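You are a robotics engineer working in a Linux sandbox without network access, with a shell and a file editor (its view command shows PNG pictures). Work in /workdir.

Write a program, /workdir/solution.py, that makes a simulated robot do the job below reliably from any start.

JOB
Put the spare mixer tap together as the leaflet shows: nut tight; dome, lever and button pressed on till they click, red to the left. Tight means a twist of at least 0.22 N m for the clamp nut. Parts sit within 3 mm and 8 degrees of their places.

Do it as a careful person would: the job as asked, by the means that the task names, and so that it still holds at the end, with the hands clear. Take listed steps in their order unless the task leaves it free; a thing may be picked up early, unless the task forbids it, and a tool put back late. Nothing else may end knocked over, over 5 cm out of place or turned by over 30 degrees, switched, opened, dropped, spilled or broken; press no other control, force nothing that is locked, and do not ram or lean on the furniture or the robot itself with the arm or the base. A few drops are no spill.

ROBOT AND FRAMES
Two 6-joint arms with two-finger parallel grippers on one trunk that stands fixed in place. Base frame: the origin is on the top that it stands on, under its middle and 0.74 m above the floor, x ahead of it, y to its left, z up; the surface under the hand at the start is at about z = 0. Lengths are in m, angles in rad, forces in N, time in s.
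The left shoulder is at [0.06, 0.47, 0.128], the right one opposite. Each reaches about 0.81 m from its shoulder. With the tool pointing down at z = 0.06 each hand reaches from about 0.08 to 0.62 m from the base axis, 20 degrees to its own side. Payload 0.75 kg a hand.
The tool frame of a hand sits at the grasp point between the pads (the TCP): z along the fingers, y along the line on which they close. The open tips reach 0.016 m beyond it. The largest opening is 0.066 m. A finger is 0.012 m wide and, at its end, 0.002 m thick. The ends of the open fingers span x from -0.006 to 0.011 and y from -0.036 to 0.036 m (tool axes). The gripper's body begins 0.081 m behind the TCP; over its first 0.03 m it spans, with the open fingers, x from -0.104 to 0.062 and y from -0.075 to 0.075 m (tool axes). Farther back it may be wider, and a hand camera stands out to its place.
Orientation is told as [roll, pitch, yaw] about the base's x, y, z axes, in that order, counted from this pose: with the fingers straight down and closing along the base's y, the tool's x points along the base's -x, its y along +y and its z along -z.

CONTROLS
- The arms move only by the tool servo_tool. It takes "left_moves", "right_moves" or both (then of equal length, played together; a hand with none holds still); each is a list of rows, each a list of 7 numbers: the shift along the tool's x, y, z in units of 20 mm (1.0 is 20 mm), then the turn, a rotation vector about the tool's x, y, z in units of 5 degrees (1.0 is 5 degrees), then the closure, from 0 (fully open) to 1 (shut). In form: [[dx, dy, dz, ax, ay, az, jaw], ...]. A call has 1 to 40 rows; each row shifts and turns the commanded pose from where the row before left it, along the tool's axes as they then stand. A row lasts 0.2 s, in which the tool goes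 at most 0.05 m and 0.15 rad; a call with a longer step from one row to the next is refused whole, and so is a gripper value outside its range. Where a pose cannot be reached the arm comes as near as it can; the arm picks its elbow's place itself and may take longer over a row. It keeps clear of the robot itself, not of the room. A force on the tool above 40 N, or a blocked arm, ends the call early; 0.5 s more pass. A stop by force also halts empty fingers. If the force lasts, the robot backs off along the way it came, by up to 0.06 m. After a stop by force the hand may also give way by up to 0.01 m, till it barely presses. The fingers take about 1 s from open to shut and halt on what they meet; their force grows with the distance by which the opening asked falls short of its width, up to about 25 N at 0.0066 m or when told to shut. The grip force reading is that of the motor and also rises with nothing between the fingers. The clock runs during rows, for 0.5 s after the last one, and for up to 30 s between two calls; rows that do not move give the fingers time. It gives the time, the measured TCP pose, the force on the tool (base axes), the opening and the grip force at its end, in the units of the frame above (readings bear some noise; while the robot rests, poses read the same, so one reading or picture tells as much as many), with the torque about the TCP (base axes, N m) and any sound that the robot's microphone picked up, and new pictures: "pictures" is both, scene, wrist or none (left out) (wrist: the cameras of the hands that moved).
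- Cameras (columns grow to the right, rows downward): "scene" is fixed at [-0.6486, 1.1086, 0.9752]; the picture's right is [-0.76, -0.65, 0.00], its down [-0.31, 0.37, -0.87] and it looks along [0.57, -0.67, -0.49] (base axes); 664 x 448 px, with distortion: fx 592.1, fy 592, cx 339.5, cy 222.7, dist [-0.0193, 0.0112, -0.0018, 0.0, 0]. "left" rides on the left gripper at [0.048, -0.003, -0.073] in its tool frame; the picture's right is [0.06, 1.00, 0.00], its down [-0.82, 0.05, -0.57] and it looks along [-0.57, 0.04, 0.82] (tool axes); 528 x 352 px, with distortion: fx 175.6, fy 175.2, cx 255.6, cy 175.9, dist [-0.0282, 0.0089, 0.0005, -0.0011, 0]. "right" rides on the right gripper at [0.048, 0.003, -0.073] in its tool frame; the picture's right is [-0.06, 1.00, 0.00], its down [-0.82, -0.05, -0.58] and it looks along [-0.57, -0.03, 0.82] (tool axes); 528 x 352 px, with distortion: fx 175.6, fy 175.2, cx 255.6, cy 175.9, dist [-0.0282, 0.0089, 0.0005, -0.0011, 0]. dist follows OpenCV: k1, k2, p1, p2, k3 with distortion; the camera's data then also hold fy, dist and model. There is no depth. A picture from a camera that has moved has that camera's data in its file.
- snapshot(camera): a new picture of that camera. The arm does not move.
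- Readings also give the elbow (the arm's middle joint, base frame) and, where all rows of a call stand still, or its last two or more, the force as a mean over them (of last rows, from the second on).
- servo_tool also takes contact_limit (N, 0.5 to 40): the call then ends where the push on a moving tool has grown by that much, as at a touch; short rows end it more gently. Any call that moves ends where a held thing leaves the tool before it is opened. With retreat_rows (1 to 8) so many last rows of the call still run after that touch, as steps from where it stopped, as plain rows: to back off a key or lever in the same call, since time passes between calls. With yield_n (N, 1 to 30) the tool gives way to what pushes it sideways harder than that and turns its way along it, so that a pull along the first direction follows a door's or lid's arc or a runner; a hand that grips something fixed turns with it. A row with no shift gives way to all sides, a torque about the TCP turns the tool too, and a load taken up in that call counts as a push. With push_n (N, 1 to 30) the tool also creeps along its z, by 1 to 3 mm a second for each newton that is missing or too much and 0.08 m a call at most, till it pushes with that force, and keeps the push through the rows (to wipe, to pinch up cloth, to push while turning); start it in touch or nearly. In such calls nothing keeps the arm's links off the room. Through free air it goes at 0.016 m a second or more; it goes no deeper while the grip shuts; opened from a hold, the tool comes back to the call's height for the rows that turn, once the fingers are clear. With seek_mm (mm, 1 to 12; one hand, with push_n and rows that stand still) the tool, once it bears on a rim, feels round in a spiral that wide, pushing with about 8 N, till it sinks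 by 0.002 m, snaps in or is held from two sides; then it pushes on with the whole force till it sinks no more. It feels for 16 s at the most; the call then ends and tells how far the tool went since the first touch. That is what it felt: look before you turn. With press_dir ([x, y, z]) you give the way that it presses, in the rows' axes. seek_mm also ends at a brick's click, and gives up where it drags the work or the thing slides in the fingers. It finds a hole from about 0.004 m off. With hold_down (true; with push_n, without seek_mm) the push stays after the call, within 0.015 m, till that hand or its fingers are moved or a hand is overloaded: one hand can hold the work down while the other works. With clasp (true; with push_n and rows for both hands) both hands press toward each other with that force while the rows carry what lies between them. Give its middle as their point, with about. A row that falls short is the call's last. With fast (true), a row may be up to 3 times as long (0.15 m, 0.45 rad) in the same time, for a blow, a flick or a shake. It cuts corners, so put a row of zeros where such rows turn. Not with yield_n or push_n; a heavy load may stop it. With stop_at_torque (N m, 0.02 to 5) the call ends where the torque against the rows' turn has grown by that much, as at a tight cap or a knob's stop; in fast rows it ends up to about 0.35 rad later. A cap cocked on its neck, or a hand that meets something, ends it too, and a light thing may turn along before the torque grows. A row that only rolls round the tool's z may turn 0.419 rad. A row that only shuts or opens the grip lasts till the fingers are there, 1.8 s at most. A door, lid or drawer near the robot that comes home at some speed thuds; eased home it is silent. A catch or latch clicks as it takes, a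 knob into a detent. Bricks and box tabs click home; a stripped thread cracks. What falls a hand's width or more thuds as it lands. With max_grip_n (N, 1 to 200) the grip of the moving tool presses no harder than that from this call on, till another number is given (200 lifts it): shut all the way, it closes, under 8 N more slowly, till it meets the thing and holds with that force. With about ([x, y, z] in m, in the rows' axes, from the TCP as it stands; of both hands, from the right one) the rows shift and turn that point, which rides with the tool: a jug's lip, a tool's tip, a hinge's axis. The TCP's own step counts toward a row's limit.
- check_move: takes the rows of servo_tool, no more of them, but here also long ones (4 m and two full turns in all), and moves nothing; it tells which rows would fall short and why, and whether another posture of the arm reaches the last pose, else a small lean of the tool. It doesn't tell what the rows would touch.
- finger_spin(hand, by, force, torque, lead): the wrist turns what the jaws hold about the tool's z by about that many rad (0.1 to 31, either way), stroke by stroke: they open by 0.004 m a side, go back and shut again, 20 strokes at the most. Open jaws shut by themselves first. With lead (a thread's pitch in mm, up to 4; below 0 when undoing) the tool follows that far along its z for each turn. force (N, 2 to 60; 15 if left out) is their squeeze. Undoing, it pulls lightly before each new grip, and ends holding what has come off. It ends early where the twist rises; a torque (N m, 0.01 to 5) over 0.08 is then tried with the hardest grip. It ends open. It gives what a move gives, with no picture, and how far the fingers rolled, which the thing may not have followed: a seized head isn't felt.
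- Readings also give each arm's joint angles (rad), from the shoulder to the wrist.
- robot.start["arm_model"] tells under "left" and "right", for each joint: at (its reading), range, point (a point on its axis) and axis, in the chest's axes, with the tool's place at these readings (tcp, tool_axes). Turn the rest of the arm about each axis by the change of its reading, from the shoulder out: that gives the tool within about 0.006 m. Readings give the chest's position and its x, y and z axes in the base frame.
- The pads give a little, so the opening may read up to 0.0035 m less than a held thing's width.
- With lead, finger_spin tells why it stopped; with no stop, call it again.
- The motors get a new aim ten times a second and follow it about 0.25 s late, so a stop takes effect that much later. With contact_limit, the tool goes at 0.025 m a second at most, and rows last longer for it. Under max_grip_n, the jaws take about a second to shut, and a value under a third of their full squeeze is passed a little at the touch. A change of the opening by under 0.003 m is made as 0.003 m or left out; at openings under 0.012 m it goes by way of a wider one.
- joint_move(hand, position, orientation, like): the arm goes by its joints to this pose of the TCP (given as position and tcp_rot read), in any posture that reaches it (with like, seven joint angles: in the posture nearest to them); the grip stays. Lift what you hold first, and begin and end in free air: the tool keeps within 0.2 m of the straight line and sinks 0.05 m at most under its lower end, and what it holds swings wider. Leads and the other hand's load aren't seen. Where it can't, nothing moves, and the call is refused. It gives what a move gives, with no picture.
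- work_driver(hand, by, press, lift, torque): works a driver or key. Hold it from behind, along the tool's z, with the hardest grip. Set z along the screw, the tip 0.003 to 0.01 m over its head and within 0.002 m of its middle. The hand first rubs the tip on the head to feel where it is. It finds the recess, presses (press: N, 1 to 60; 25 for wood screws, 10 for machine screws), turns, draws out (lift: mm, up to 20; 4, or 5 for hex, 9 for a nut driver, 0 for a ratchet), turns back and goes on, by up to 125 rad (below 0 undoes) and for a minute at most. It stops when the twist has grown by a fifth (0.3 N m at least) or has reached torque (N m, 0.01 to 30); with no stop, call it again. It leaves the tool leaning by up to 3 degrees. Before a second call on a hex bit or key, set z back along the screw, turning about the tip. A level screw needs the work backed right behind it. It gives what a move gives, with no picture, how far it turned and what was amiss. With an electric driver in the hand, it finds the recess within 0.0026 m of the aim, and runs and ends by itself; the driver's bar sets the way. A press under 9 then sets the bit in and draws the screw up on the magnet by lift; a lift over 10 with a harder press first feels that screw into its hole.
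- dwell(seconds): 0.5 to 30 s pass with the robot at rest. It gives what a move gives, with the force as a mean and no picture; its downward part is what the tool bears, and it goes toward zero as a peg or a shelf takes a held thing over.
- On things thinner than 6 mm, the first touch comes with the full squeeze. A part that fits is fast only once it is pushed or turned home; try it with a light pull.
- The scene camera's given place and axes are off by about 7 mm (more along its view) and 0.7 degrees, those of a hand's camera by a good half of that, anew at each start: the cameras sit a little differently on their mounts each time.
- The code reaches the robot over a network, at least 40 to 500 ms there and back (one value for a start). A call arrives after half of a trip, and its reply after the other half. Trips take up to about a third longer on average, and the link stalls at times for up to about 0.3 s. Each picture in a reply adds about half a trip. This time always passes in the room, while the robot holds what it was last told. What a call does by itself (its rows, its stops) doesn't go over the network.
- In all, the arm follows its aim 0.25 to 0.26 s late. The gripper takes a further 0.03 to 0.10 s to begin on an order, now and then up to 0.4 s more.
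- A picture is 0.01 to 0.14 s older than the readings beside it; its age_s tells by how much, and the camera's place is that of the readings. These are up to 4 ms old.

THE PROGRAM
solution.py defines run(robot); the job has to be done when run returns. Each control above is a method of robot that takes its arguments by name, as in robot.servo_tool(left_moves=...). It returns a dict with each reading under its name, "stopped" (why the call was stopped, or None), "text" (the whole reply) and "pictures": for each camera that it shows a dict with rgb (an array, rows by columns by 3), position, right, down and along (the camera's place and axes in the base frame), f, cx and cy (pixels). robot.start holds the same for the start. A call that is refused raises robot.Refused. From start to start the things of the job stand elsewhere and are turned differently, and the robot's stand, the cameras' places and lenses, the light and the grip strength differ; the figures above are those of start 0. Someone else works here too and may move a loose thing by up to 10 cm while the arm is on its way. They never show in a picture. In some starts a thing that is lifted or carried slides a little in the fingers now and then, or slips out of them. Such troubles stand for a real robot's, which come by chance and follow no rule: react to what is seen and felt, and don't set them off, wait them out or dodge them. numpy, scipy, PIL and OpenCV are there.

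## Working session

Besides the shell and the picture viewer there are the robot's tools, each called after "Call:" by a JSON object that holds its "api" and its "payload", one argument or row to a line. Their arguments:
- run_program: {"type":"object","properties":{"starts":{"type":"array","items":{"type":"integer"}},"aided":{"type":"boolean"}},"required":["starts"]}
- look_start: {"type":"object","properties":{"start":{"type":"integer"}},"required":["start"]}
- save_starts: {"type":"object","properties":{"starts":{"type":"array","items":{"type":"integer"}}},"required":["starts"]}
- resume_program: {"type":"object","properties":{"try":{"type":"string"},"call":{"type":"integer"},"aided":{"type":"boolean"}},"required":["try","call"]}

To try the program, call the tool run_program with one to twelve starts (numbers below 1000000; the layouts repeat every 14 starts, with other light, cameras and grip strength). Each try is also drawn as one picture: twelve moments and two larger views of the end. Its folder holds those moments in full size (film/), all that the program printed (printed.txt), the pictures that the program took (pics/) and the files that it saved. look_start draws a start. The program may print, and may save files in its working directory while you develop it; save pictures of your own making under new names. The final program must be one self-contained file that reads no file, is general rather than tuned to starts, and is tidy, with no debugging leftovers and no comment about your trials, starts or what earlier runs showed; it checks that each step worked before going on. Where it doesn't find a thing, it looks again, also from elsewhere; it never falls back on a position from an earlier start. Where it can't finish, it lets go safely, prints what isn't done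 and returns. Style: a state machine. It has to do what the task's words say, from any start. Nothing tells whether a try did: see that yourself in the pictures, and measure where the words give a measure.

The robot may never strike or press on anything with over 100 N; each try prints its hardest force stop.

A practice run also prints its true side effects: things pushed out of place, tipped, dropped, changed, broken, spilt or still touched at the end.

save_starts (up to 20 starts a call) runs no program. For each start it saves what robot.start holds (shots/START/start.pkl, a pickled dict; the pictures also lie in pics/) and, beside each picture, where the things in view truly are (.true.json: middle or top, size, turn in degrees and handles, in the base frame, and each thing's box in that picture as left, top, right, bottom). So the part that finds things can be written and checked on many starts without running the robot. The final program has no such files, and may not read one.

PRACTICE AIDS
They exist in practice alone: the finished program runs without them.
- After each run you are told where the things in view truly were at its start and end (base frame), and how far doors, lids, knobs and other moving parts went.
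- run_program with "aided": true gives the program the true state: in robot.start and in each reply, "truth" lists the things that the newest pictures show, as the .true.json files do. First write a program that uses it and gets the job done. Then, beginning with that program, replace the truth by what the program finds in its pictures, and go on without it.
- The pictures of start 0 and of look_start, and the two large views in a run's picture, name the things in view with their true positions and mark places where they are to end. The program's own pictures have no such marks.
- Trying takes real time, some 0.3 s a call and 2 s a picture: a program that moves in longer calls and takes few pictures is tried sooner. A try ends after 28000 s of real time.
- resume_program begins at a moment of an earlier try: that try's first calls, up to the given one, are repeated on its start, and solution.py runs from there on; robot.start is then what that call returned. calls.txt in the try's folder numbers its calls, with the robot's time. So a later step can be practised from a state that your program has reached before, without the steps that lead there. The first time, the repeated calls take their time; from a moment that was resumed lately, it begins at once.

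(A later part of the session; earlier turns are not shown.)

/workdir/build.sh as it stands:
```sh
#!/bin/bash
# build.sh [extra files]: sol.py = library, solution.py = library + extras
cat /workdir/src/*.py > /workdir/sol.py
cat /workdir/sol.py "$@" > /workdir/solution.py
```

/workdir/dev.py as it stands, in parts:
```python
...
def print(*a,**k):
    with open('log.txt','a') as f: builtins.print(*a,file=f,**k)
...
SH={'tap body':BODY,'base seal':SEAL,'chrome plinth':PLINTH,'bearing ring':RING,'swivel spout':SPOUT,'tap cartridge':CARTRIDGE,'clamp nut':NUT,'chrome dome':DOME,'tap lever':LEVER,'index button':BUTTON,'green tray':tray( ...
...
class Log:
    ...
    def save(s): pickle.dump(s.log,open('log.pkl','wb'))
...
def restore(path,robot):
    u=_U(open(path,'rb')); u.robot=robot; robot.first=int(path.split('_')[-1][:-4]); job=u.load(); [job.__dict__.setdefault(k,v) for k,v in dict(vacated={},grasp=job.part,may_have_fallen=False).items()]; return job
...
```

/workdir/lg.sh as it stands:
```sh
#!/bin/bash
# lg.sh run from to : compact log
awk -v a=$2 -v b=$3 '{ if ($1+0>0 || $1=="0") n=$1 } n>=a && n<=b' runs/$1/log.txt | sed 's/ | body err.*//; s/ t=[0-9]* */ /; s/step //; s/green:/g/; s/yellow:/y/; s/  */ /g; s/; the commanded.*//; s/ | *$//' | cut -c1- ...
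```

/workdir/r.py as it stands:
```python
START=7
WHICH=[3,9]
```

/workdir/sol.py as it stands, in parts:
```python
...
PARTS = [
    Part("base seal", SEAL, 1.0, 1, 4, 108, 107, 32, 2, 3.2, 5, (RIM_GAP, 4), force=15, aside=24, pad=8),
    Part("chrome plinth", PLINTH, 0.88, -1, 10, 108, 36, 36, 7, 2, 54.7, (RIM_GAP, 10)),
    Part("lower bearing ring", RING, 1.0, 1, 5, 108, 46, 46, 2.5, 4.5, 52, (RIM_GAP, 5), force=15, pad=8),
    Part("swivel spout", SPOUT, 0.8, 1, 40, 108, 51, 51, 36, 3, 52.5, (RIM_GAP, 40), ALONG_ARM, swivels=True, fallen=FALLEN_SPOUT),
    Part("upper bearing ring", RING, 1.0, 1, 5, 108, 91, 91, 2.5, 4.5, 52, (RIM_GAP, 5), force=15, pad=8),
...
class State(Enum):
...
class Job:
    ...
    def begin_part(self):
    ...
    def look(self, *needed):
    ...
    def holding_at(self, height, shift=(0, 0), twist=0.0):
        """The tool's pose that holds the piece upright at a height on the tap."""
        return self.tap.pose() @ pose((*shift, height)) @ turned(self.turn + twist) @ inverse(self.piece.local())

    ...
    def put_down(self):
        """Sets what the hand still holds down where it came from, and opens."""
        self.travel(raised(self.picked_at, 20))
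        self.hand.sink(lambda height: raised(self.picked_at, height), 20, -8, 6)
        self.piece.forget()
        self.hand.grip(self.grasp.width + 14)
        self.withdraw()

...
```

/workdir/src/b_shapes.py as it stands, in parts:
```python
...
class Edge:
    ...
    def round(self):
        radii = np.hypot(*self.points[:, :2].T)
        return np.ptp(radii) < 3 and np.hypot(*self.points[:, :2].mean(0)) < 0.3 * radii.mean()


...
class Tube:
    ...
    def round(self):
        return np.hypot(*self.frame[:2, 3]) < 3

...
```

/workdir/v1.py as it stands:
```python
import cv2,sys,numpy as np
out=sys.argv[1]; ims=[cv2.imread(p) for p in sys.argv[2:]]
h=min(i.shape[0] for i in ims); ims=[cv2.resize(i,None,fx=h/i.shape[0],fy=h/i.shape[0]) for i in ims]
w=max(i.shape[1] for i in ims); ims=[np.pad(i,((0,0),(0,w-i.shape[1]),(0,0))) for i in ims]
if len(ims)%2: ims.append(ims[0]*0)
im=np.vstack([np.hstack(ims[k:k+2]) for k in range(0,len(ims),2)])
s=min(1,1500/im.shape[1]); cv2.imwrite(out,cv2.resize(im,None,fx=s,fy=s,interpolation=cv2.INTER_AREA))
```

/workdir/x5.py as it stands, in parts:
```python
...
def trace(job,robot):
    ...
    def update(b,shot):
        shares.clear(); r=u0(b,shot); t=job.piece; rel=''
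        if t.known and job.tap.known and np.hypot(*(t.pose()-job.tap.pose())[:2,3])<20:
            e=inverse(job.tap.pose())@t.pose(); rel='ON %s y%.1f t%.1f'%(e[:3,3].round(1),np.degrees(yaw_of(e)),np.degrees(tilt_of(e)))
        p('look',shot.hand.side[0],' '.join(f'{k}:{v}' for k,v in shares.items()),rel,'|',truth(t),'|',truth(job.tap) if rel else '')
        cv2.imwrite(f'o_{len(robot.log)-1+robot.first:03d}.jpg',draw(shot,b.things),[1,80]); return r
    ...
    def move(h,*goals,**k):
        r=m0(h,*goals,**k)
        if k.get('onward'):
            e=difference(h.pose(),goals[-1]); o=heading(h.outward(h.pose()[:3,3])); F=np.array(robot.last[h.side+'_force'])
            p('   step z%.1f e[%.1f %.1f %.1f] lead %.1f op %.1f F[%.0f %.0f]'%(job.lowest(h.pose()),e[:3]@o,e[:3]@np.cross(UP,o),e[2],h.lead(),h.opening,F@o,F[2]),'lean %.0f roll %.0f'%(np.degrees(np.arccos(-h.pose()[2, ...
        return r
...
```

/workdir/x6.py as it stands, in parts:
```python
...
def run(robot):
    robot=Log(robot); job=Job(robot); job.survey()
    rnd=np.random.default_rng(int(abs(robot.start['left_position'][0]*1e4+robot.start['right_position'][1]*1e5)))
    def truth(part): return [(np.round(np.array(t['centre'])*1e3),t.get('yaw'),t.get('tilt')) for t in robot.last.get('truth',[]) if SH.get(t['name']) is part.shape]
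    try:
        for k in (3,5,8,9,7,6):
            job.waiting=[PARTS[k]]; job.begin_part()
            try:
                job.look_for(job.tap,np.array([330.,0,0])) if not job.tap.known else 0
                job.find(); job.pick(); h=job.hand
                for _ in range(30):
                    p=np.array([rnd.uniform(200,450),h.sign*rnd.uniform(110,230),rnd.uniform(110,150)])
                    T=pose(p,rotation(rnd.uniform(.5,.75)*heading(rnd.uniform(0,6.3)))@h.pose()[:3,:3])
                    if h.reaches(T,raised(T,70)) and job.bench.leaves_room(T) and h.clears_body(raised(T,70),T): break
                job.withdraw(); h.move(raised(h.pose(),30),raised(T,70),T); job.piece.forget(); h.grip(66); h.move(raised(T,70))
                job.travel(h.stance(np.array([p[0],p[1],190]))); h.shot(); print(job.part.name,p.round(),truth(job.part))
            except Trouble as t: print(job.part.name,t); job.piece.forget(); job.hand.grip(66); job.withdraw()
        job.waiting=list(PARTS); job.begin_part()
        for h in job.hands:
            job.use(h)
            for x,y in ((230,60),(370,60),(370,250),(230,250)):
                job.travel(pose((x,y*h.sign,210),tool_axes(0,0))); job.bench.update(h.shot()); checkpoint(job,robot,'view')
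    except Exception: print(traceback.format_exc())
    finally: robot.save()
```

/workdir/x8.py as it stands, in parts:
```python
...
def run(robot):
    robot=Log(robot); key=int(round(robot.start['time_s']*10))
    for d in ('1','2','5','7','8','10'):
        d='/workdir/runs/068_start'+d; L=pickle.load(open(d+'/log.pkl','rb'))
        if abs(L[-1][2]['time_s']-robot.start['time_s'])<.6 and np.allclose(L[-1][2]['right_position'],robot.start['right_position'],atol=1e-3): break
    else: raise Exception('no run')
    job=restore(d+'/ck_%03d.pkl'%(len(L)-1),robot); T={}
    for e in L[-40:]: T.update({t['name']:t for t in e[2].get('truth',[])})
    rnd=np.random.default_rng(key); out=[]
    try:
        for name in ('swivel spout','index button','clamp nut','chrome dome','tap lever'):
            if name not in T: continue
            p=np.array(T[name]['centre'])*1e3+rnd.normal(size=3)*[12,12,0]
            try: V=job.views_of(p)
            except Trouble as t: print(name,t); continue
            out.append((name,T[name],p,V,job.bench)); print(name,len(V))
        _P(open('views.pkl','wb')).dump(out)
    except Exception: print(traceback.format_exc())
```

```bash
cd /workdir && cat x5.py x9.py dev.py | head -220; cat runs/074_start7/printed.txt | head; ./lg.sh 074_start7 164 300 170
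```

```text
# ---- dev tracing
RESUME=None
def trace(job,robot):
    g=globals()
    def p(*a): print(len(robot.log)-1+robot.first,f"t={robot.last.get('time_s',0):.0f}",*a)
    def truth(t):
        c=[u for u in robot.last.get('truth',[]) if SH.get(u['name']) is (BODY if t is job.tap else job.part.shape)]
        if not c or not t.known: return ''
        u=min(c,key=lambda u:np.linalg.norm(np.array(u['centre'])*1e3-t.pose()[:3,3]))
        if 'yaw' not in u: return ''
        if u.get('tilt',0)>12 and job.part.fallen: return 'centre err %s tilt %.0f true %s'%((placed(t.pose(),job.part.fallen.shape.centre)-np.array(u['centre'])*1e3).round(1),np.degrees(tilt_of(t.pose())),u['tilt'])
        e=difference(t.pose(),truth_pose(u))*DEG
        return '%s err %s y%.0f true z%.0f tilt%s'%(t.name.split()[-1],e[:3].round(1),e[5],u['foot_top_z'][0]*1e3,u.get('tilt'))
    shares={}
    f0=g['follow']
    def follow(thing,*a):
        q=f0(thing,*a)
        if q is not None: shares[thing.name.split()[0 if 'tray' in thing.name else -1]]=round(float(q),2)
        return q
    g['follow']=follow
    u0=Bench.update
    def update(b,shot):
        shares.clear(); r=u0(b,shot); t=job.piece; rel=''
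        if t.known and job.tap.known and np.hypot(*(t.pose()-job.tap.pose())[:2,3])<20:
            e=inverse(job.tap.pose())@t.pose(); rel='ON %s y%.1f t%.1f'%(e[:3,3].round(1),np.degrees(yaw_of(e)),np.degrees(tilt_of(e)))
        p('look',shot.hand.side[0],' '.join(f'{k}:{v}' for k,v in shares.items()),rel,'|',truth(t),'|',truth(job.tap) if rel else '')
        cv2.imwrite(f'o_{len(robot.log)-1+robot.first:03d}.jpg',draw(shot,b.things),[1,80]); return r
    Bench.update=update
    s0=g['search']
    def search(shape,*a):
        r=s0(shape,*a); p('search',[(round(float(s),2),*map(int,f[:2,3]),int(np.degrees(yaw_of(f)))) for s,f in r]); return r
    g['search']=search
    s1=g['search_fallen']
    def search_fallen(shape,a,V,*b):
        r=s1(shape,a,V,*b); p('fallen',len(V),[(round(float(s),2),*map(int,placed(f,shape.centre)),int(np.degrees(tilt_of(f)))) for s,f in r[:9:2]]); return r
    g['search_fallen']=search_fallen
    o0=Bench.spot_on_tap
    def spot_on_tap(b,*a):
        r=o0(b,*a); p('ON TAP?',r,(b.piece.local()[:3,3],round(np.degrees(tilt_of(b.piece.local())))) if b.piece.known else ''); return r
    Bench.spot_on_tap=spot_on_tap
    for name in ('key_turn','button_turn'):
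        def wrapped(*a,f=g[name],name=name):
            r=f(*a); p('   ',name,None if r is None else '%.0f'%np.degrees(wrap(r))); return r
        g[name]=wrapped
    m0=Hand.move
    def move(h,*goals,**k):
        r=m0(h,*goals,**k)
        if k.get('onward'):
            e=difference(h.pose(),goals[-1]); o=heading(h.outward(h.pose()[:3,3])); F=np.array(robot.last[h.side+'_force'])
            p('   step z%.1f e[%.1f %.1f %.1f] lead %.1f op %.1f F[%.0f %.0f]'%(job.lowest(h.pose()),e[:3]@o,e[:3]@np.cross(UP,o),e[2],h.lead(),h.opening,F@o,F[2]),'lean %.0f roll %.0f'%(np.degrees(np.arccos(-h.pose()[2,2])),np.degrees(wrap(tool_yaw(h.pose())-h.outward(h.pose()[:3,3])))),np.round(robot.last[h.side+'_ft_torque'][2],2) if 'stop_at_torque' in k else '')
        return r
    Hand.move=move
    g0=Hand.grip
    def grip(h,*a):
        g0(h,*a); p('grip',a,'->',h.opening)
    Hand.grip=grip
    while job.state is not State.DONE and not (STOP and STOP(job)):
        p('==',job.part.name,job.state.name); _P(open(f'ck_{len(robot.log)-1+robot.first:03d}.pkl','wb')).dump(job)
        job.step()
    p('== END waiting',len(job.waiting))
STOP=None
def run(robot):
    robot=Log(robot)
    try: trace(restore(RESUME,robot) if RESUME else Job(robot),robot)
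    except Exception: print(traceback.format_exc()); builtins.print(traceback.format_exc()[-300:])
    finally: robot.save()
# ---- dev: rescue the scattered parts, and put each down upright
def run(robot):
    robot=Log(robot); d='/workdir/runs/068_start%d'%START; L=pickle.load(open(d+'/log.pkl','rb'))
    job=restore(d+'/ck_%03d.pkl'%(len(L)-1),robot); T={}
    for e in L[-40:]: T.update({SH.get(t['name']) and id(SH[t['name']]):t for t in e[2].get('truth',[])})
    job.vacated={job.hands[0]:np.array([385.,330,4]),job.hands[1]:np.array([290.,-330,4])}; todo=list(WHICH)
    def nxt():
        job.waiting=[PARTS[todo.pop(0)]]; job.begin_part(); job.may_have_fallen=True; job.state=State.FIND
        job.last_seen=np.array(T[id(job.part.shape)]['centre'])*1e3+[35,-25,0]
    def stop(job):
        if job.state in (State.SET,State.GIVE_UP) or job.troubles>3:
            if job.state is State.SET:
                job.hand.move(job.holding_at(job.part.rim+14),pace=6); job.look(); job.put_down(); job.vacated[job.hand]=job.vacated[job.hand]+[-70,0,0]
            if not todo: return True
            nxt()
    nxt(); globals()['STOP']=stop
    try: trace(job,robot)
    except Exception: print(traceback.format_exc()); builtins.print(traceback.format_exc()[-300:])
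    finally: robot.save()
# ---- dev harness
import pickle,time,os,traceback,builtins
def print(*a,**k):
    with open('log.txt','a') as f: builtins.print(*a,file=f,**k)
if not os.getcwd().startswith('/workdir/runs'): print=builtins.print
np.set_printoptions(precision=2,suppress=True,linewidth=220)
SH={'tap body':BODY,'base seal':SEAL,'chrome plinth':PLINTH,'bearing ring':RING,'swivel spout':SPOUT,'tap cartridge':CARTRIDGE,'clamp nut':NUT,'chrome dome':DOME,'tap lever':LEVER,'index button':BUTTON,'green tray':tray('green'),'yellow tray':tray('yellow')}
OFF={'swivel spout':62.5,'tap lever':32.5,'tap cartridge':1.5}
def truth_pose(t):
    return pose((t['centre'][0]*1e3,t['centre'][1]*1e3,t['foot_top_z'][0]*1e3))@turned(np.radians(t['yaw']))@pose((0,OFF.get(t['name'],0),0))
def extra(r): return [l for l in r['text'].split('\n') if not l.startswith(('time_s','left_','right_','chest','stops so far'))and 'joints allow' not in l and l.strip()]
class Log:
    def __init__(s,robot):
        s._r=robot; s.start=robot.start; s.Refused=robot.Refused; s.log=[('start',{},s.pack(robot.start),None)]; s.note=None; s.last=robot.start
    def pack(s,r):
        r=dict(r); r['pictures']={c:{**p,'rgb':cv2.imencode('.png',p['rgb'])[1]} for c,p in (r.get('pictures') or {}).items() if c!='scene'}; return r
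    def __getattr__(s,n):
        f=getattr(s._r,n)
        def g(**k):
            r=f(**k); s.log.append((n,k,s.pack(r),s.note))
            if n=='check_move':
                if 'body' in r['text']: print('   >>',len(s.log)-1,'check: body')
                return r
            s.last=r
            if extra(r): print('   >>',len(s.log)-1,n,extra(r))
            return r
        return g
    def save(s): pickle.dump(s.log,open('log.pkl','wb'))
def load_log(run):
    L=pickle.load(open(run+'/log.pkl','rb'))
    for e in L:
        for p in (e[2].get('pictures') or {}).values():
            if p['rgb'].ndim<3: p['rgb']=cv2.imdecode(p['rgb'],1)
    return L
def draw(shot,things,k=2):
    im=cv2.resize(shot.rgb[...,::-1],None,fx=k,fy=k,interpolation=cv2.INTER_CUBIC)
    for t in things:
        if t.known:
            for u in Outline(t,shot,things).spots: cv2.circle(im,(int((u[0]+.5)*k*16),int((u[1]+.5)*k*16)),6*k,(255,0,255),-1,cv2.LINE_AA,4)
    return im
def truth_things(B,truth,sig=.4):
    order=['green tray','yellow tray','tap body']; things=[]
    for t in sorted(truth,key=lambda t:order.index(t['name']) if t['name'] in order else 9):
        if t['name'] in SH and 'yaw' in t:
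            th=Thing(B,t['name'],SH[t['name']],0); th.put(truth_pose(t),doubt(sig if t['name'] not in OFF else 1,.1,.001,.006)); things.append(th)
    return things
DEG=np.array([1,1,1,57.3,57.3,57.3])
class _P(pickle.Pickler):
    def persistent_id(s,o):
        if isinstance(o,Log): return ('robot',)
        if isinstance(o,Enum): return ('enum',type(o).__name__,o.name)
        if isinstance(o,type) and globals().get(o.__name__) is o and o.__module__==Log.__module__: return ('g',o.__name__)
        if isinstance(o,Shape):
            for k,v in globals().items():
                if v is o: return ('g',k)
        if type(o).__name__=='Fallen': return ('g',[k for k,v in globals().items() if v is o][0])
        if type(o).__name__=='Part':
            return ('part',[i for i,p in enumerate(PARTS) if p is o][0])
class _U(pickle.Unpickler):
    def persistent_load(s,k):
        return s.robot if k[0]=='robot' else globals()[k[1]][k[2]] if k[0]=='enum' else PARTS[k[1]] if k[0]=='part' else globals()[k[1]]
def checkpoint(job,robot,what=''):
    n=len(robot.log)-1+robot.first; _P(open(f'ck_{n:03d}.pkl','wb')).dump(job); print('CHECKPOINT',n,what)
def restore(path,robot):
    u=_U(open(path,'rb')); u.robot=robot; robot.first=int(path.split('_')[-1][:-4]); job=u.load(); [job.__dict__.setdefault(k,v) for k,v in dict(vacated={},grasp=job.part,may_have_fallen=False).items()]; return job
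Log.first=0
164 == swivel spout FIND
167 look l g0.82 y1.0 body:0.78 |
167 search [(0.61, 340, 171, 59), (0.43, 375, -161, -5), (0.38, 317, -24, -86)]
167 fallen 1 [(0.53, 350, 120, 31, 87), (0.35, 312, 113, 21, 83), (0.34, 329, 111, 30, 93), (0.29, 313, 111, 25, 100), (0.28, 306, 119, 32, 1)]
170 look l g0.86 y0.94 body:0.86 |
173 look l g0.74 body:0.94 |
176 look l g0.83 body:0.87 |
176 fallen 3 [(0.59, 346, 121, 26, 91), (0.26, 348, 123, 21, 95), (0.25, 351, 124, 27, 172), (0.24, 345, 123, 28, 172), (0.22, 354, 123, 30, 18)]
176 look l g0.97 body:0.87 spout:0.54 | centre err [ 1.7 -0.4 3.6] tilt 93 true 90
176 == swivel spout LIFT_FALLEN
181 look l g0.83 y0.93 body:0.97 spout:0.44 | centre err [ 1.8 -0.4 3.6] tilt 93 true 90
183 look l g0.86 body:0.95 spout:0.38 | centre err [ 1.8 -0.4 3.6] tilt 93 true 90
185 look l g0.87 body:0.92 spout:0.43 | centre err [ 1.8 -0.4 3.6] tilt 93 true 90
186 z46.0 e[0.7 -0.6 0.2] lead 2.1 op 35.0 F[1 -0] lean 7 roll -113 
187 z24.1 e[-0.7 0.6 -0.9] lead 1.1 op 35.0 F[-3 -1] lean 7 roll -113 
188 look l body:0.94 spout:0.4 | centre err [ 1.8 -0.4 3.6] tilt 93 true 90
189 grip (0, 200) -> 16.8
191 z69.0 e[0.6 0.1 -0.2] lead -3.8 op 16.8 F[8 -2] lean 7 roll -113 
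192 look l body:0.9 spout:0.54 | centre err [ 1.4 -0.2 0. ] tilt 90 true 90
192 == swivel spout HAND_OVER
198 look r spout:0.7 | centre err [-1.2 7.3 -0.1] tilt 47 true 39
200 look r spout:0.55 | centre err [-1.2 7.9 0.4] tilt 47 true 39
202 look r g0.83 spout:0.51 | centre err [-1. 8.3 0.9] tilt 47 true 39
204 look r g0.83 spout:0.66 | centre err [-1.5 10.5 4.8] tilt 39 true 39
205 z286.8 e[0.3 0.0 -0.3] lead -0.6 op 66.0 F[-4 -5] lean 39 roll 31 
206 z277.3 e[0.7 -0.0 -1.3] lead -1.9 op 66.0 F[1 -0] lean 39 roll 31 
207 z278.7 e[1.4 1.4 0.1] lead -1.7 op 66.0 F[8 4] lean 39 roll 31 
208 z277.3 e[1.1 -0.2 -1.3] lead -3.0 op 66.0 F[16 8] lean 39 roll 31 
209 z276.5 e[0.5 -0.9 -2.0] lead -5.0 op 66.0 F[17 7] lean 39 roll 30 
210 z277.8 e[-1.4 -0.2 -0.7] lead -5.7 op 66.0 F[7 2] lean 39 roll 31 
211 look r g0.92 spout:0.61 | centre err [-1.6 9.7 4.7] tilt 39 true 39
212 grip (0, 200) -> 53.1
213 grip (66.0,) -> 65.3
217 look r y0.78 body:1.0 spout:0.66 | spout err [0.6 6.2 5.5] y5 true z172 tilt1
217 == swivel spout CARRY
219 look r y0.95 body:0.66 spout:0.61 ON [ -3.1 1.2 134.6] y-0.2 t0.3 | spout err [-0.6 3.1 1.9] y4 true z133 tilt1
221 look r y0.98 body:0.72 spout:0.55 ON [ -2.4 1. 114.4] y0.1 t0.6 | spout err [-1. 2. 1.8] y4 true z113 tilt1
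223 z19.8 e[-0.2 0.4 -0.1] lead -1.0 op 52.8 F[-3 -1] lean 0 roll 0 
224 z13.4 e[3.4 0.9 5.6] lead 4.6 op 52.8 F[6 14] lean 1 roll -0 
225 z11.8 e[2.2 1.2 2.4] lead 6.9 op 52.8 F[1 17] lean 1 roll -0 
226 grip (66.5,) -> 66.0
227 == index button FIND
230 look l g0.98 y0.76 body:0.83 |
230 search [(0.51, 671, 168, -121), (0.48, 389, -271, -19), (0.27, 209, 112, -27)]
230 fallen 1 [(1.17, 210, 112, 4, 175), (1.17, 209, 112, 3, 179), (1.15, 210, 112, 5, 165), (0.9, 210, 110, 16, 14), (0.89, 210, 110, 15, 8)]
233 look l g1.0 body:1.0 |
236 look l g0.98 body:0.87 |
239 look l g1.0 body:0.89 |
239 fallen 3 [(1.08, 209, 111, 7, 171), (1.08, 209, 111, 8, 172), (1.07, 209, 110, 8, 163), (0.84, 209, 111, 10, 19), (0.83, 209, 111, 11, 18)]
239 look l g1.0 body:0.89 button:0.89 | centre err [-1.7 2.5 0.6] tilt 174 true 180
239 == index button LIFT_FALLEN
244 look l g1.0 y0.64 body:0.98 button:0.88 | centre err [-1.7 2.9 1.4] tilt 174 true 180
246 look l g1.0 y0.72 body:0.96 button:0.89 | centre err [-1.7 3. 1.3] tilt 175 true 180
248 look l g1.0 y0.65 body:0.9 button:0.89 | centre err [-1.7 3. 1. ] tilt 176 true 180
249 z26.5 e[-0.7 0.1 -1.4] lead 0.3 op 38.0 F[-2 -2] lean 4 roll -50 
250 z7.9 e[0.8 -0.6 0.9] lead 1.3 op 38.0 F[7 1] lean 5 roll -50 
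251 look l button:0.86 | centre err [-1.7 2.8 0.6] tilt 176 true 180
252 grip (0, 200) -> 22.4
254 z53.6 e[1.0 -1.8 0.8] lead 0.1 op 22.4 F[2 -1] lean 5 roll -49 
255 look l g1.0 body:0.86 button:0.9 | centre err [-1.3 2.9 0.1] tilt 178 true 180
255 == index button HAND_OVER
261 look r g0.9 body:0.5 button:0.67 | centre err [-1.3 4.3 2.2] tilt 91 true 90
263 look r g0.95 button:0.65 | centre err [-1.3 4.2 1.3] tilt 91 true 90
265 look r g0.97 button:0.7 | centre err [-0.5 4. 1.2] tilt 90 true 90
267 look r g0.89 button:0.63 | centre err [-0.6 3.9 1.2] tilt 90 true 90
268 z290.4 e[-0.1 -0.5 -0.2] lead -1.3 op 38.0 F[-3 -0] lean 90 roll 26 
269 z291.6 e[0.9 0.3 0.9] lead -0.4 op 38.0 F[-0 -2] lean 90 roll 26 
270 look r g1.0 button:0.57 | centre err [-0.8 4.1 1.2] tilt 90 true 90
271 grip (0, 200) -> 22.4
272 grip (66.0,) -> 65.69999999999999
276 button_turn -161
276 look r y0.69 button:0.62 | button err [1.5 3.7 4.7] y0 true z201 tilt1
276 == index button CARRY
278 button_turn -0
278 look r g0.97 body:0.76 button:0.85 ON [ -1.9 2.3 136.7] y115.6 t0.6 | button err [-0.6 4.5 3.1] y1 true z134 tilt2
280 button_turn 0
280 look r g0.92 body:0.79 button:0.82 ON [ 0.8 1. 164.8] y115.9 t0.4 | button err [-0.8 3.8 2.2] y-0 true z163 tilt1
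282 z16.7 e[-0.2 0.1 -0.7] lead -1.5 op 22.4 F[4 2] lean 1 roll 0 
283 z6.7 e[-0.2 -0.1 2.1] lead 0.6 op 22.4 F[-9 7] lean 1 roll -0 
284 z5.9 e[0.6 0.1 3.2] lead 3.8 op 22.4 F[-6 23] lean 1 roll -0 
285 z4.3 e[1.5 0.0 2.4] lead 6.2 op 22.4 F[-9 31] lean 1 roll 0 
286 grip (37,) -> 37.3
287 == END waiting 1
```

```bash
cd /workdir && cat > x9.py <<'EOF'
# ---- dev: rescue the scattered parts, and put each down upright
def run(robot):
    robot=Log(robot)
    for START in TODO:
        d='/workdir/runs/068_start%d'%START; L=pickle.load(open(d+'/log.pkl','rb'))
        if abs(L[-1][2]['time_s']-robot.start['time_s'])<3 and np.abs(np.array(L[-1][2]['left_position']+L[-1][2]['right_position'])-(robot.start['left_position']+robot.start['right_position'])).max()<.002: break
    else: raise SystemExit('no match')
    job=restore(d+'/ck_%03d.pkl'%(len(L)-1),robot); T={}
    for e in L[-40:]: T.update({SH.get(t['name']) and id(SH[t['name']]):t for t in e[2].get('truth',[])})
    job.vacated={job.hands[0]:np.array([385.,330,4]),job.hands[1]:np.array([290.,-330,4])}; todo=list(TODO[START])
    def nxt():
        job.waiting=[PARTS[todo.pop(0)]]; job.begin_part(); job.may_have_fallen=True; job.state=State.FIND
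        job.last_seen=np.array(T[id(job.part.shape)]['centre'])*1e3+[35,-25,0]
    def stop(job):
        if job.state in (State.SET,State.GIVE_UP) or job.troubles>3:
            if job.state is State.SET:
                job.hand.move(job.holding_at(job.part.rim+14),pace=6); job.look(); job.put_down(); job.vacated[job.hand]=job.vacated[job.hand]+[-70,0,0]
            if not todo: return True
            nxt()
    nxt(); globals()['STOP']=stop
    try: trace(job,robot)
    except Exception: print(traceback.format_exc()); builtins.print(traceback.format_exc()[-300:])
    finally: robot.save()
EOF
cat > sc.sh <<'EOF'
#!/bin/bash
printf "TODO=%s\n" "$1" > /workdir/r.py; /workdir/build.sh /workdir/dev.py /workdir/x5.py /workdir/x9.py /workdir/r.py
EOF
python3 - <<'EOF'
import pickle
for s in (10,8,1,2,5,7):
    L=pickle.load(open(f'/workdir/runs/068_start{s}/log.pkl','rb')); T={}
    for e in L[-40:]: T.update({t['name']:t for t in e[2].get('truth',[])})
    print(s,len(L)-1,type(L[-1][2]['left_position']),[(n.split()[-1],[round(x*1e3) for x in t['centre']],t.get('tilt')) for n,t in T.items() if n in('swivel spout','clamp nut','chrome dome','tap lever','index button','tap body','tap cartridge')])
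EOF
```

```text
10 170 <class 'list'> [('body', [331, -7, 54], 0), ('spout', [302, 150, 28], 177), ('cartridge', [383, -190, 36], 0), ('nut', [343, -219, 12], 0), ('dome', [285, -209, 21], 156), ('lever', [353, -157, 21], 157), ('button', [300, 99, 6], 180)]
8 171 <class 'list'> [('body', [328, -13, 54], 0), ('spout', [426, 190, 34], 8), ('cartridge', [424, -304, 36], 0), ('nut', [274, -206, 17], 167), ('dome', [415, -116, 11], 180), ('lever', [218, -137, 14], 0), ('button', [278, 106, 6], 180)]
1 179 <class 'list'> [('body', [290, -2, 54], 0), ('spout', [287, 161, 30], 26), ('cartridge', [372, -102, 32], 0), ('nut', [106, -133, 8], 180), ('dome', [362, -111, 45], 61), ('lever', [231, -194, 24], 141), ('button', [261, 124, 12], 90)]
2 168 <class 'list'> [('body', [360, -14, 54], 0), ('spout', [297, 155, 29], 158), ('cartridge', [232, -85, 32], 0), ('nut', [383, -133, 28], 36), ('dome', [407, -133, 18], 16), ('lever', [282, -294, 18], 0), ('button', [373, 209, 10], 180)]
5 196 <class 'list'> [('body', [294, -41, 54], 0), ('spout', [224, 172, 32], 17), ('cartridge', [345, -181, 23], 90), ('nut', [351, -222, 12], 0), ('dome', [427, -205, 15], 0), ('lever', [334, -214, 27], 165), ('button', [493, -24, 6], 180)]
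7 164 <class 'list'> [('body', [318, -13, 54], 0), ('spout', [347, 120, 27], 90), ('cartridge', [385, -266, 36], 0), ('nut', [193, -195, 20], 4), ('dome', [379, -188, 15], 0), ('lever', [205, -127, 13], 28), ('button', [211, 109, 6], 180)]
```

```bash
cd /workdir && ./sc.sh "{10:[3,7,8],8:[6,7,3],1:[3,6,8,9],2:[3,6,7,9],5:[8,9,3]}" && python3 -c "import solution"
```

```text
(no output)
```

Call:
{"api": "resume_program", "payload": {
  "try": "068_start10",
  "call": 170,
  "aided": true
}}

```text
start 10: the program ran to its end; ended at 803 s after 210 calls; force stops 1, the hardest at 41 N; side effects: none; picture: runs/075_start10/film.png
truly, at the start (base frame, m): tap body middle [0.331, -0.007, 0.054], turned 109.0 degrees; base seal middle [0.252, 0.191, 0.014], turned -90.0 degrees; chrome plinth middle [0.249, -0.229, 0.009], turned -84.0 degrees; bearing ring middle [0.34, 0.191, 0.015], turned -90.0 degrees; swivel spout middle [0.372, 0.279, 0.033], turned -90.0 degrees; bearing ring middle [0.428, 0.191, 0.015], turned -90.0 degrees; tap cartridge middle [0.432, -0.299, 0.036], turned -84.0 degrees; clamp nut middle [0.337, -0.22, 0.012], turned -84.0 degrees; chrome dome middle [0.424, -0.212, 0.015], turned -84.0 degrees; tap lever middle [0.298, -0.313, 0.018], turned -84.0 degrees; index button middle [0.217, 0.363, 0.006], turned -86.0 degrees; green tray middle [0.34, 0.235, 0.013], turned -90.0 degrees; yellow tray middle [0.341, -0.264, 0.006], turned -84.0 degrees; tap leaflet middle [0.615, -0.015, 0.133], turned -90.0 degrees
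truly, at the end (base frame, m): tap body middle [0.331, -0.007, 0.054], turned 109.0 degrees; base seal middle [0.253, 0.189, 0.014], turned -90.0 degrees; chrome plinth middle [0.252, -0.223, 0.009], turned -84.0 degrees; bearing ring middle [0.341, 0.19, 0.015], turned -89.0 degrees; swivel spout middle [0.259, -0.278, 0.03], turned -149.0 degrees; bearing ring middle [0.429, 0.189, 0.015], turned -90.0 degrees; tap cartridge middle [0.383, -0.19, 0.036], turned -93.0 degrees; clamp nut middle [0.343, -0.218, 0.012], turned -86.0 degrees; chrome dome middle [0.388, 0.325, 0.022], turned -45.0 degrees; tap lever middle [0.344, 0.307, 0.018], turned 53.0 degrees; index button middle [0.3, 0.099, 0.006], turned 73.0 degrees; green tray middle [0.341, 0.233, 0.013], turned -90.0 degrees; yellow tray middle [0.344, -0.258, 0.006], turned -84.0 degrees; yellow tea towel middle [0.288, -0.587, 0.028], its own corners [[0.285, -0.63, 0.001], [0.256, -0.708, 0.001], [0.338, -0.592, 0.001], [0.334, -0.453, 0.001]], 19% lying open; orange t-shirt middle [0.159, 0.714, 0.032], its own corners (two of the hem, then the upper outer ends) [[0.071, 0.706, 0.002], [0.144, 0.719, 0.001], [0.204, 0.616, 0.001], [0.1, 0.79, 0.001]], the middle of its top edge [0.246, 0.691, 0.002], 21% lying open
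```

Call:
{"api": "resume_program", "payload": {
  "try": "068_start8",
  "call": 171,
  "aided": true
}}

```text
start 8: the program ran to its end; ended at 787 s after 179 calls; force stops 0; side effects: none; picture: runs/076_start8/film.png
truly, at the start (base frame, m): tap body middle [0.328, -0.013, 0.054], turned 28.0 degrees; base seal middle [0.26, 0.174, 0.014], turned -89.0 degrees; chrome plinth middle [0.24, -0.239, 0.009], turned -83.0 degrees; bearing ring middle [0.348, 0.176, 0.015], turned -89.0 degrees; swivel spout middle [0.378, 0.265, 0.033], turned -89.0 degrees; bearing ring middle [0.436, 0.178, 0.015], turned -89.0 degrees; tap cartridge middle [0.424, -0.304, 0.036], turned -83.0 degrees; clamp nut middle [0.327, -0.227, 0.012], turned -83.0 degrees; chrome dome middle [0.414, -0.216, 0.015], turned -83.0 degrees; tap lever middle [0.291, -0.321, 0.018], turned -83.0 degrees; index button middle [0.238, 0.262, 0.01], turned -89.0 degrees; yellow tray middle [0.333, -0.271, 0.006], turned -83.0 degrees; green tray middle [0.347, 0.22, 0.013], turned -89.0 degrees; tap leaflet middle [0.606, -0.041, 0.133], turned -91.0 degrees; yellow tea towel middle [0.288, -0.587, 0.028], its own corners [[0.285, -0.63, 0.001], [0.256, -0.708, 0.001], [0.338, -0.592, 0.001], [0.334, -0.453, 0.001]], 19% lying open
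truly, at the end (base frame, m): tap body middle [0.328, -0.013, 0.054], turned 28.0 degrees; base seal middle [0.26, 0.174, 0.014], turned -89.0 degrees; chrome plinth middle [0.24, -0.239, 0.009], turned -83.0 degrees; bearing ring middle [0.347, 0.176, 0.015], turned -89.0 degrees; swivel spout middle [0.425, 0.19, 0.034], turned -87.0 degrees; bearing ring middle [0.445, 0.181, 0.014], turned -85.0 degrees; tap cartridge middle [0.424, -0.304, 0.036], turned -83.0 degrees; clamp nut middle [0.394, 0.331, 0.016], turned -143.0 degrees; chrome dome middle [0.323, 0.332, 0.019], turned -106.0 degrees; tap lever middle [0.218, -0.137, 0.014], turned -82.0 degrees; index button middle [0.278, 0.106, 0.006], turned -22.0 degrees; green tray middle [0.348, 0.22, 0.013], turned -89.0 degrees; yellow tray middle [0.333, -0.271, 0.006], turned -83.0 degrees; tap leaflet middle [0.606, -0.041, 0.133], turned -91.0 degrees; yellow tea towel middle [0.288, -0.587, 0.028], its own corners [[0.285, -0.63, 0.001], [0.256, -0.708, 0.001], [0.338, -0.592, 0.001], [0.334, -0.453, 0.001]], 19% lying open
```

```bash
cd /workdir; cat > brief.sh <<'EOF'
#!/bin/bash
# brief.sh run : states, troubles, searches, grips and the last look of each state
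awk '/ == /{ if(last) print last; last=""; print; next } / look /{last=$0; next} / step /{next} /button_turn/{next} { if(last) print last; last=""; print }' runs/$1/log.txt | sed 's/ | body err.*//; s/ t=[0-9]* */ /; s/green:/g/; s/yellow:/y/; s/  */ /g; s/; the commanded.*//; s/ | *$//' | cut -c1-${2:-140}
EOF
chmod +x brief.sh; ./brief.sh 075_start10; echo; ./brief.sh 076_start8
```

```text
170 == swivel spout FIND
173 look l g0.88 y0.93 body:0.79 |
173 search [(0.75, 361, 180, -58), (0.51, 417, 174, -78), (0.4, 335, -20, -93)]
173 fallen 1 [(0.46, 303, 152, 26, 175), (0.38, 306, 145, 40, 9), (0.36, 303, 149, 30, 175), (0.32, 317, 155, 27, 97), (0.27, 482, 192, 34, 
182 look l g0.85 body:0.85 |
182 fallen 3 [(0.49, 301, 149, 31, 176), (0.47, 301, 149, 31, 176), (0.25, 298, 157, 45, 2), (0.18, 312, 149, 28, 96), (0.09, 324, 154, 27, 
182 look l g0.94 body:0.84 spout:0.59 | centre err [-1.9 1. 3.4] tilt 177 true 177
182 == swivel spout LIFT_FALLEN
194 look l g0.97 body:0.64 spout:0.52 | centre err [-0.9 -0.3 1.7] tilt 178 true 177
195 grip (0, 200) -> 17.3
198 look l g0.94 body:0.96 spout:0.65 | centre err [-4.7 -2.8 3.5] tilt 174 true 174
198 == swivel spout HAND_OVER
214 look r g0.96 spout:0.56 | centre err [0.9 3.9 0.5] tilt 92 true 92
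215 grip (0, 200) -> 52.2
216 grip (66.0,) -> 65.9
220 look r y0.89 body:1.0 spout:0.7 | spout err [-1.3 4.2 1.5] y1 true z175 tilt2
220 == swivel spout CARRY
224 look r y0.83 body:0.75 spout:0.54 ON [ -0.8 0. 114.3] y0.1 t0.7 | spout err [0.4 2.6 3.6] y1 true z111 tilt1
231 grip (66.5,) -> 65.5
232 == chrome dome FIND
234 look r y0.81 body:0.82 |
234 search [(0.69, 286, -204, 0), (0.56, 296, -341, 0), (0.55, 724, -347, 0)]
234 fallen 1 [(0.8, 286, -203, 15, 163), (0.8, 286, -203, 15, 163), (0.51, 286, -204, 18, 14)]
243 look r y0.82 body:0.9 |
243 fallen 3 [(0.75, 285, -206, 22, 160), (0.74, 285, -207, 21, 159), (0.39, 285, -204, 23, 25)]
243 look r y0.8 body:0.89 dome:0.58 | centre err [0.6 3.1 2.8] tilt 159 true 156
243 == chrome dome LIFT_FALLEN
252 look r y0.41 body:0.86 dome:0.73 | centre err [-0.9 2.4 2.4] tilt 155 true 156
 >> 87 servo_tool ['stopped in row 4 (right hand): the force on the tool passed its limit at 41 N (the readings are from after the stop)
chrome dome, lift_fallen: the hand has met something
257 == chrome dome RECOVER
258 grip (79.19999999999999,) -> 65.5
259 == chrome dome FIND
261 look r y0.86 body:0.85 |
261 search [(0.67, 287, -205, 0), (0.59, 725, -350, 0), (0.56, 723, -243, 0)]
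261 fallen 1 [(0.78, 287, -205, 15, 163), (0.78, 287, -205, 15, 163), (0.54, 286, -207, 27, 42)]
270 look r y0.84 body:0.89 |
270 fallen 3 [(0.77, 284, -205, 22, 161), (0.77, 285, -205, 22, 161), (0.39, 285, -204, 17, 10)]
270 look r y0.81 body:0.89 dome:0.61 | centre err [0.6 4. 3. ] tilt 164 true 156
270 == chrome dome LIFT_FALLEN
282 look r y0.28 body:0.77 dome:0.39 | centre err [-0.2 3.8 6. ] tilt 162 true 156
283 grip (0, 200) -> 54.4
286 look r body:0.88 dome:0.89 | centre err [-1.5 3.1 3.6] tilt 156 true 156
286 == chrome dome HAND_OVER
304 look l y0.97 dome:0.83 | centre err [ 0.7 3. -0.3] tilt 91 true 90
305 grip (0, 200) -> 54.699999999999996
306 grip (66.0,) -> 65.5
310 look l g0.97 dome:0.96 | dome err [ 1. -0.6 -1.9] y-98 true z208 tilt1
310 == chrome dome CARRY
314 look l y0.95 body:0.83 dome:0.89 ON [ 0.4 0.8 127.5] y69.7 t0.5 | dome err [-0.1 -0.5 0.8] y-97 true z127 tilt1
319 grip (69.4,) -> 65.9
320 == lever FIND
323 look r y0.79 body:0.9 |
323 search [(0.63, 389, -176, -84), (0.6, 424, -514, -12), (0.52, 635, -107, 17)]
323 fallen 1 [(0.76, 351, -152, 27, 173), (0.74, 350, -152, 29, 159), (0.66, 350, -152, 26, 176), (0.47, 422, -162, 16, 2), (0.47, 419, -163
332 look r y0.86 body:0.86 |
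332 fallen 3 [(0.8, 351, -153, 24, 164), (0.8, 352, -153, 24, 167), (0.79, 352, -153, 25, 165), (0.39, 349, -155, 13, 8), (0.23, 352, -185, 
332 look r y0.95 body:0.85 lever:0.91 | centre err [-0.8 2.4 3.4] tilt 167 true 164
332 == lever LIFT_FALLEN
344 look r g0.79 y0.82 body:0.79 lever:0.77 | centre err [-1. 2.3 3.8] tilt 167 true 164
345 grip (0, 200) -> 42.8
348 look r y0.8 body:0.77 lever:0.81 | centre err [-1.2 3.3 3.4] tilt 167 true 165
348 == lever HAND_OVER
363 look l y0.88 body:0.77 lever:0.65 | centre err [-1.3 2.5 -0.6] tilt 88 true 89
364 grip (0, 200) -> 42.8
365 grip (66.0,) -> 65.9
369 look l g0.97 lever:0.83 | lever err [ 1.5 1.9 -1.4] y2 true z205 tilt2
369 == lever CARRY
373 look l g0.98 y1.0 body:0.75 lever:0.75 ON [ -0.2 2. 146. ] y-0.1 t0.9 | lever err [0.5 3.8 0.5] y1 true z146 tilt1
379 grip (56.8,) -> 56.9
380 == END waiting 1

171 == clamp nut FIND
173 look r y0.92 body:0.85 |
173 search [(0.87, 275, -207, 0), (0.84, 328, -9, 0), (0.83, 339, 20, 0)]
173 fallen 1 [(0.91, 273, -209, 16, 160), (0.9, 273, -209, 16, 162), (0.78, 276, -209, 14, 12)]
182 look r y0.97 body:0.84 |
182 fallen 3 [(0.98, 272, -209, 21, 168), (0.97, 272, -209, 21, 168), (0.73, 272, -208, 14, 11)]
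182 look r y1.0 body:0.84 nut:0.71 | centre err [-2.6 -4.8 6.3] tilt 166 true 167
182 == clamp nut LIFT_FALLEN
194 look r body:0.93 nut:0.14 | centre err [-85.4 14.4 7.1] tilt 166 true 180
195 grip (0, 200) -> 0.0
clamp nut, lift_fallen: the fingers do not hold it
195 == clamp nut RECOVER
196 grip (14.0,) -> 13.899999999999999
197 == clamp nut FIND
199 look r y0.96 body:0.84 |
199 search [(1.13, 357, -226, 0), (0.86, 329, -8, 0), (0.81, 339, 21, 0)]
208 look r y1.0 body:0.94 nut:0.72 | centre err [-4. -4.8 2.1] tilt 14 true 180
208 fallen 3 [(0.98, 355, -224, 15, 176), (0.97, 355, -225, 15, 175), (0.74, 358, -227, 17, 19)]
208 look r y1.0 body:0.97 nut:0.71 | centre err [-2.3 -2.6 4.5] tilt 179 true 180
208 == clamp nut LIFT_FALLEN
220 look r y0.95 body:0.82 nut:0.63 | centre err [-1.2 -3.8 3.6] tilt 179 true 180
221 grip (0, 200) -> 52.6
224 look r y1.0 body:0.92 nut:0.67 | centre err [-1.2 -2.3 4.4] tilt 180 true 180
224 == clamp nut HAND_OVER
239 look l body:0.79 nut:0.77 | centre err [-2.8 1.2 0.2] tilt 96 true 94
240 grip (0, 200) -> 47.9
241 grip (66.0,) -> 65.5
245 look l g0.81 body:1.0 nut:0.86 | nut err [-5.1 0. -0.8] y-2 true z206 tilt4
245 == clamp nut CARRY
249 look l y0.89 body:0.87 nut:0.74 ON [ -0.2 -1.6 126.9] y150.9 t0.4 | nut err [-3.4 -0.5 0.6] y-2 true z127 tilt1
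254 grip (62,) -> 62.1
255 == chrome dome FIND
258 look r y1.0 body:1.0 |
258 search [(0.77, 412, -114, 0), (0.57, 732, -278, 0), (0.42, 732, -335, 0)]
258 fallen 1 [(0.9, 411, -113, 10, 170), (0.9, 411, -113, 9, 171), (0.63, 413, -122, 21, 17)]
267 look r g0.65 y1.0 body:0.9 |
267 fallen 3 [(0.88, 412, -116, 15, 174), (0.87, 412, -116, 15, 174), (0.61, 413, -115, 14, 13)]
267 look r g0.65 y1.0 body:0.89 dome:0.78 | centre err [-1.6 -0.1 4. ] tilt 174 true 180
267 == chrome dome LIFT_FALLEN
279 look r dome:0.75 | centre err [-0.8 0.8 -0.3] tilt 170 true 180
280 grip (0, 200) -> 55.800000000000004
283 look r y0.93 body:0.9 dome:0.47 | centre err [-0.4 0.1 -2.7] tilt 173 true 180
283 == chrome dome HAND_OVER
298 look l y0.88 dome:0.7 | centre err [-2.8 1.4 0.7] tilt 96 true 96
299 grip (0, 200) -> 55.599999999999994
300 grip (66.0,) -> 65.8
304 look l g0.84 body:0.96 dome:0.78 | dome err [-5.7 0.2 0.2] y167 true z207 tilt5
304 == chrome dome CARRY
308 look l y0.91 body:0.86 dome:0.8 ON [ -0.1 -1.6 135.2] y-0.0 t0.7 | dome err [-2.4 -0.1 1.9] y167 true z134 tilt1
313 grip (69.4,) -> 65.8
314 == swivel spout FIND
316 look l g0.83 body:1.0 |
316 search [(0.84, 486, 191, -88), (0.47, 680, 152, 173), (0.33, 386, 328, -70)]
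325 look l g0.93 body:0.97 spout:0.73 | spout err [-0.3 -0.7 16.6] y2 true z-7 tilt8
325 fallen 3 [(0.48, 420, 190, 30, 9), (0.33, 416, 189, 33, 170), (0.33, 416, 191, 33, 173), (0.2, 404, 186, 22, 11), (0.18, 383, 192, 31, 9
325 look l g0.89 body:0.97 spout:0.73 | spout err [-2.3 0.8 18.7] y1 true z-7 tilt8
325 == swivel spout PICK
335 look l body:0.9 spout:0.64 | spout err [-2.6 0.9 19. ] y0 true z-7 tilt8
336 grip (0, 200) -> 52.400000000000006
339 look l body:0.88 spout:0.71 | spout err [-2.8 1.1 19.2] y1 true z36 tilt7
339 == swivel spout CARRY
343 look l y0.91 body:0.84 spout:0.74 ON [ 0.2 -1.6 118.4] y-89.8 t0.4 | spout err [-3.4 1.4 1.1] y1 true z118 tilt1
349 grip (66.5,) -> 66.0
350 == END waiting 1
```

```bash
cd /workdir && ./lg.sh 075_start10 243 283 170; ./lg.sh 076_start8 182 196 170; ls runs/075_start10/o_2[4-8]*; python3 v1.py v/a.png runs/075_start10/o_252.jpg runs/075_start10/o_282.jpg
```

```text
243 look r y0.82 body:0.9 |
243 fallen 3 [(0.75, 285, -206, 22, 160), (0.74, 285, -207, 21, 159), (0.39, 285, -204, 23, 25)]
243 look r y0.8 body:0.89 dome:0.58 | centre err [0.6 3.1 2.8] tilt 159 true 156
243 == chrome dome LIFT_FALLEN
248 look r y0.75 body:0.86 dome:0.73 | centre err [0.5 3.5 3. ] tilt 159 true 156
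250 look r y0.65 body:0.88 dome:0.72 | centre err [0.3 3.4 3.4] tilt 159 true 156
252 look r y0.41 body:0.86 dome:0.73 | centre err [-0.9 2.4 2.4] tilt 155 true 156
253 z45.3 e[-1.6 -0.2 -1.1] lead -2.8 op 65.9 F[-2 -0] lean 19 roll 21 
254 z31.5 e[1.5 -1.5 5.0] lead 2.3 op 65.5 F[-2 7] lean 19 roll 20 
255 z31.4 e[1.8 -1.5 4.9] lead 7.3 op 65.2 F[-2 15] lean 18 roll 20 
256 z31.3 e[2.0 -1.5 4.8] lead 12.1 op 65.2 F[2 22] lean 19 roll 20 
 >> 87 servo_tool ['stopped in row 4 (right hand): the force on the tool passed its limit at 41 N (the readings are from after the stop)
257 z31.4 e[2.4 -1.1 4.9] lead 0.7 op 65.2 F[1 4] lean 18 roll 20 
chrome dome, lift_fallen: the hand has met something
257 == chrome dome RECOVER
258 grip (79.19999999999999,) -> 65.5
259 == chrome dome FIND
261 look r y0.86 body:0.85 |
261 search [(0.67, 287, -205, 0), (0.59, 725, -350, 0), (0.56, 723, -243, 0)]
261 fallen 1 [(0.78, 287, -205, 15, 163), (0.78, 287, -205, 15, 163), (0.54, 286, -207, 27, 42)]
264 look r y0.67 body:1.0 |
267 look r y0.97 body:0.86 |
270 look r y0.84 body:0.89 |
270 fallen 3 [(0.77, 284, -205, 22, 161), (0.77, 285, -205, 22, 161), (0.39, 285, -204, 17, 10)]
270 look r y0.81 body:0.89 dome:0.61 | centre err [0.6 4. 3. ] tilt 164 true 156
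270 == chrome dome LIFT_FALLEN
275 look r y0.67 body:0.86 dome:0.58 | centre err [-0.1 3.9 5.4] tilt 162 true 156
277 look r y0.48 body:0.89 dome:0.61 | centre err [-0.1 3.8 5.8] tilt 162 true 156
279 look r y0.42 body:0.87 dome:0.52 | centre err [-0.2 3.9 6. ] tilt 162 true 156
280 z50.1 e[-0.2 0.6 -0.4] lead -0.7 op 65.9 F[5 0] lean 15 roll 14 
281 z29.9 e[-0.3 -0.7 -0.3] lead -1.0 op 65.9 F[2 -2] lean 15 roll 13 
282 look r y0.28 body:0.77 dome:0.39 | centre err [-0.2 3.8 6. ] tilt 162 true 156
283 grip (0, 200) -> 54.4
182 look r y0.97 body:0.84 |
182 fallen 3 [(0.98, 272, -209, 21, 168), (0.97, 272, -209, 21, 168), (0.73, 272, -208, 14, 11)]
182 look r y1.0 body:0.84 nut:0.71 | centre err [-2.6 -4.8 6.3] tilt 166 true 167
182 == clamp nut LIFT_FALLEN
187 look r y1.0 body:0.93 nut:0.73 | centre err [-1.5 -3.6 2.5] tilt 166 true 167
189 look r y0.9 body:0.87 nut:0.11 | centre err [-85.4 14.5 7.2] tilt 166 true 180
191 look r body:0.86 nut:0.19 | centre err [-85.4 14.5 7.2] tilt 166 true 180
192 z41.0 e[-0.2 -0.4 0.4] lead -0.1 op 66.0 F[-2 -1] lean 16 roll 49 
193 z19.9 e[-0.5 -0.3 -0.5] lead -0.6 op 66.0 F[-1 -1] lean 16 roll 49 
194 look r body:0.93 nut:0.14 | centre err [-85.4 14.4 7.1] tilt 166 true 180
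195 grip (0, 200) -> 0.0
clamp nut, lift_fallen: the fingers do not hold it
195 == clamp nut RECOVER
196 grip (14.0,) -> 13.899999999999999
runs/075_start10/o_240.jpg
runs/075_start10/o_243.jpg
runs/075_start10/o_248.jpg
runs/075_start10/o_250.jpg
runs/075_start10/o_252.jpg
runs/075_start10/o_261.jpg
runs/075_start10/o_264.jpg
runs/075_start10/o_267.jpg
runs/075_start10/o_270.jpg
runs/075_start10/o_275.jpg
runs/075_start10/o_277.jpg
runs/075_start10/o_279.jpg
runs/075_start10/o_282.jpg
runs/075_start10/o_286.jpg
```

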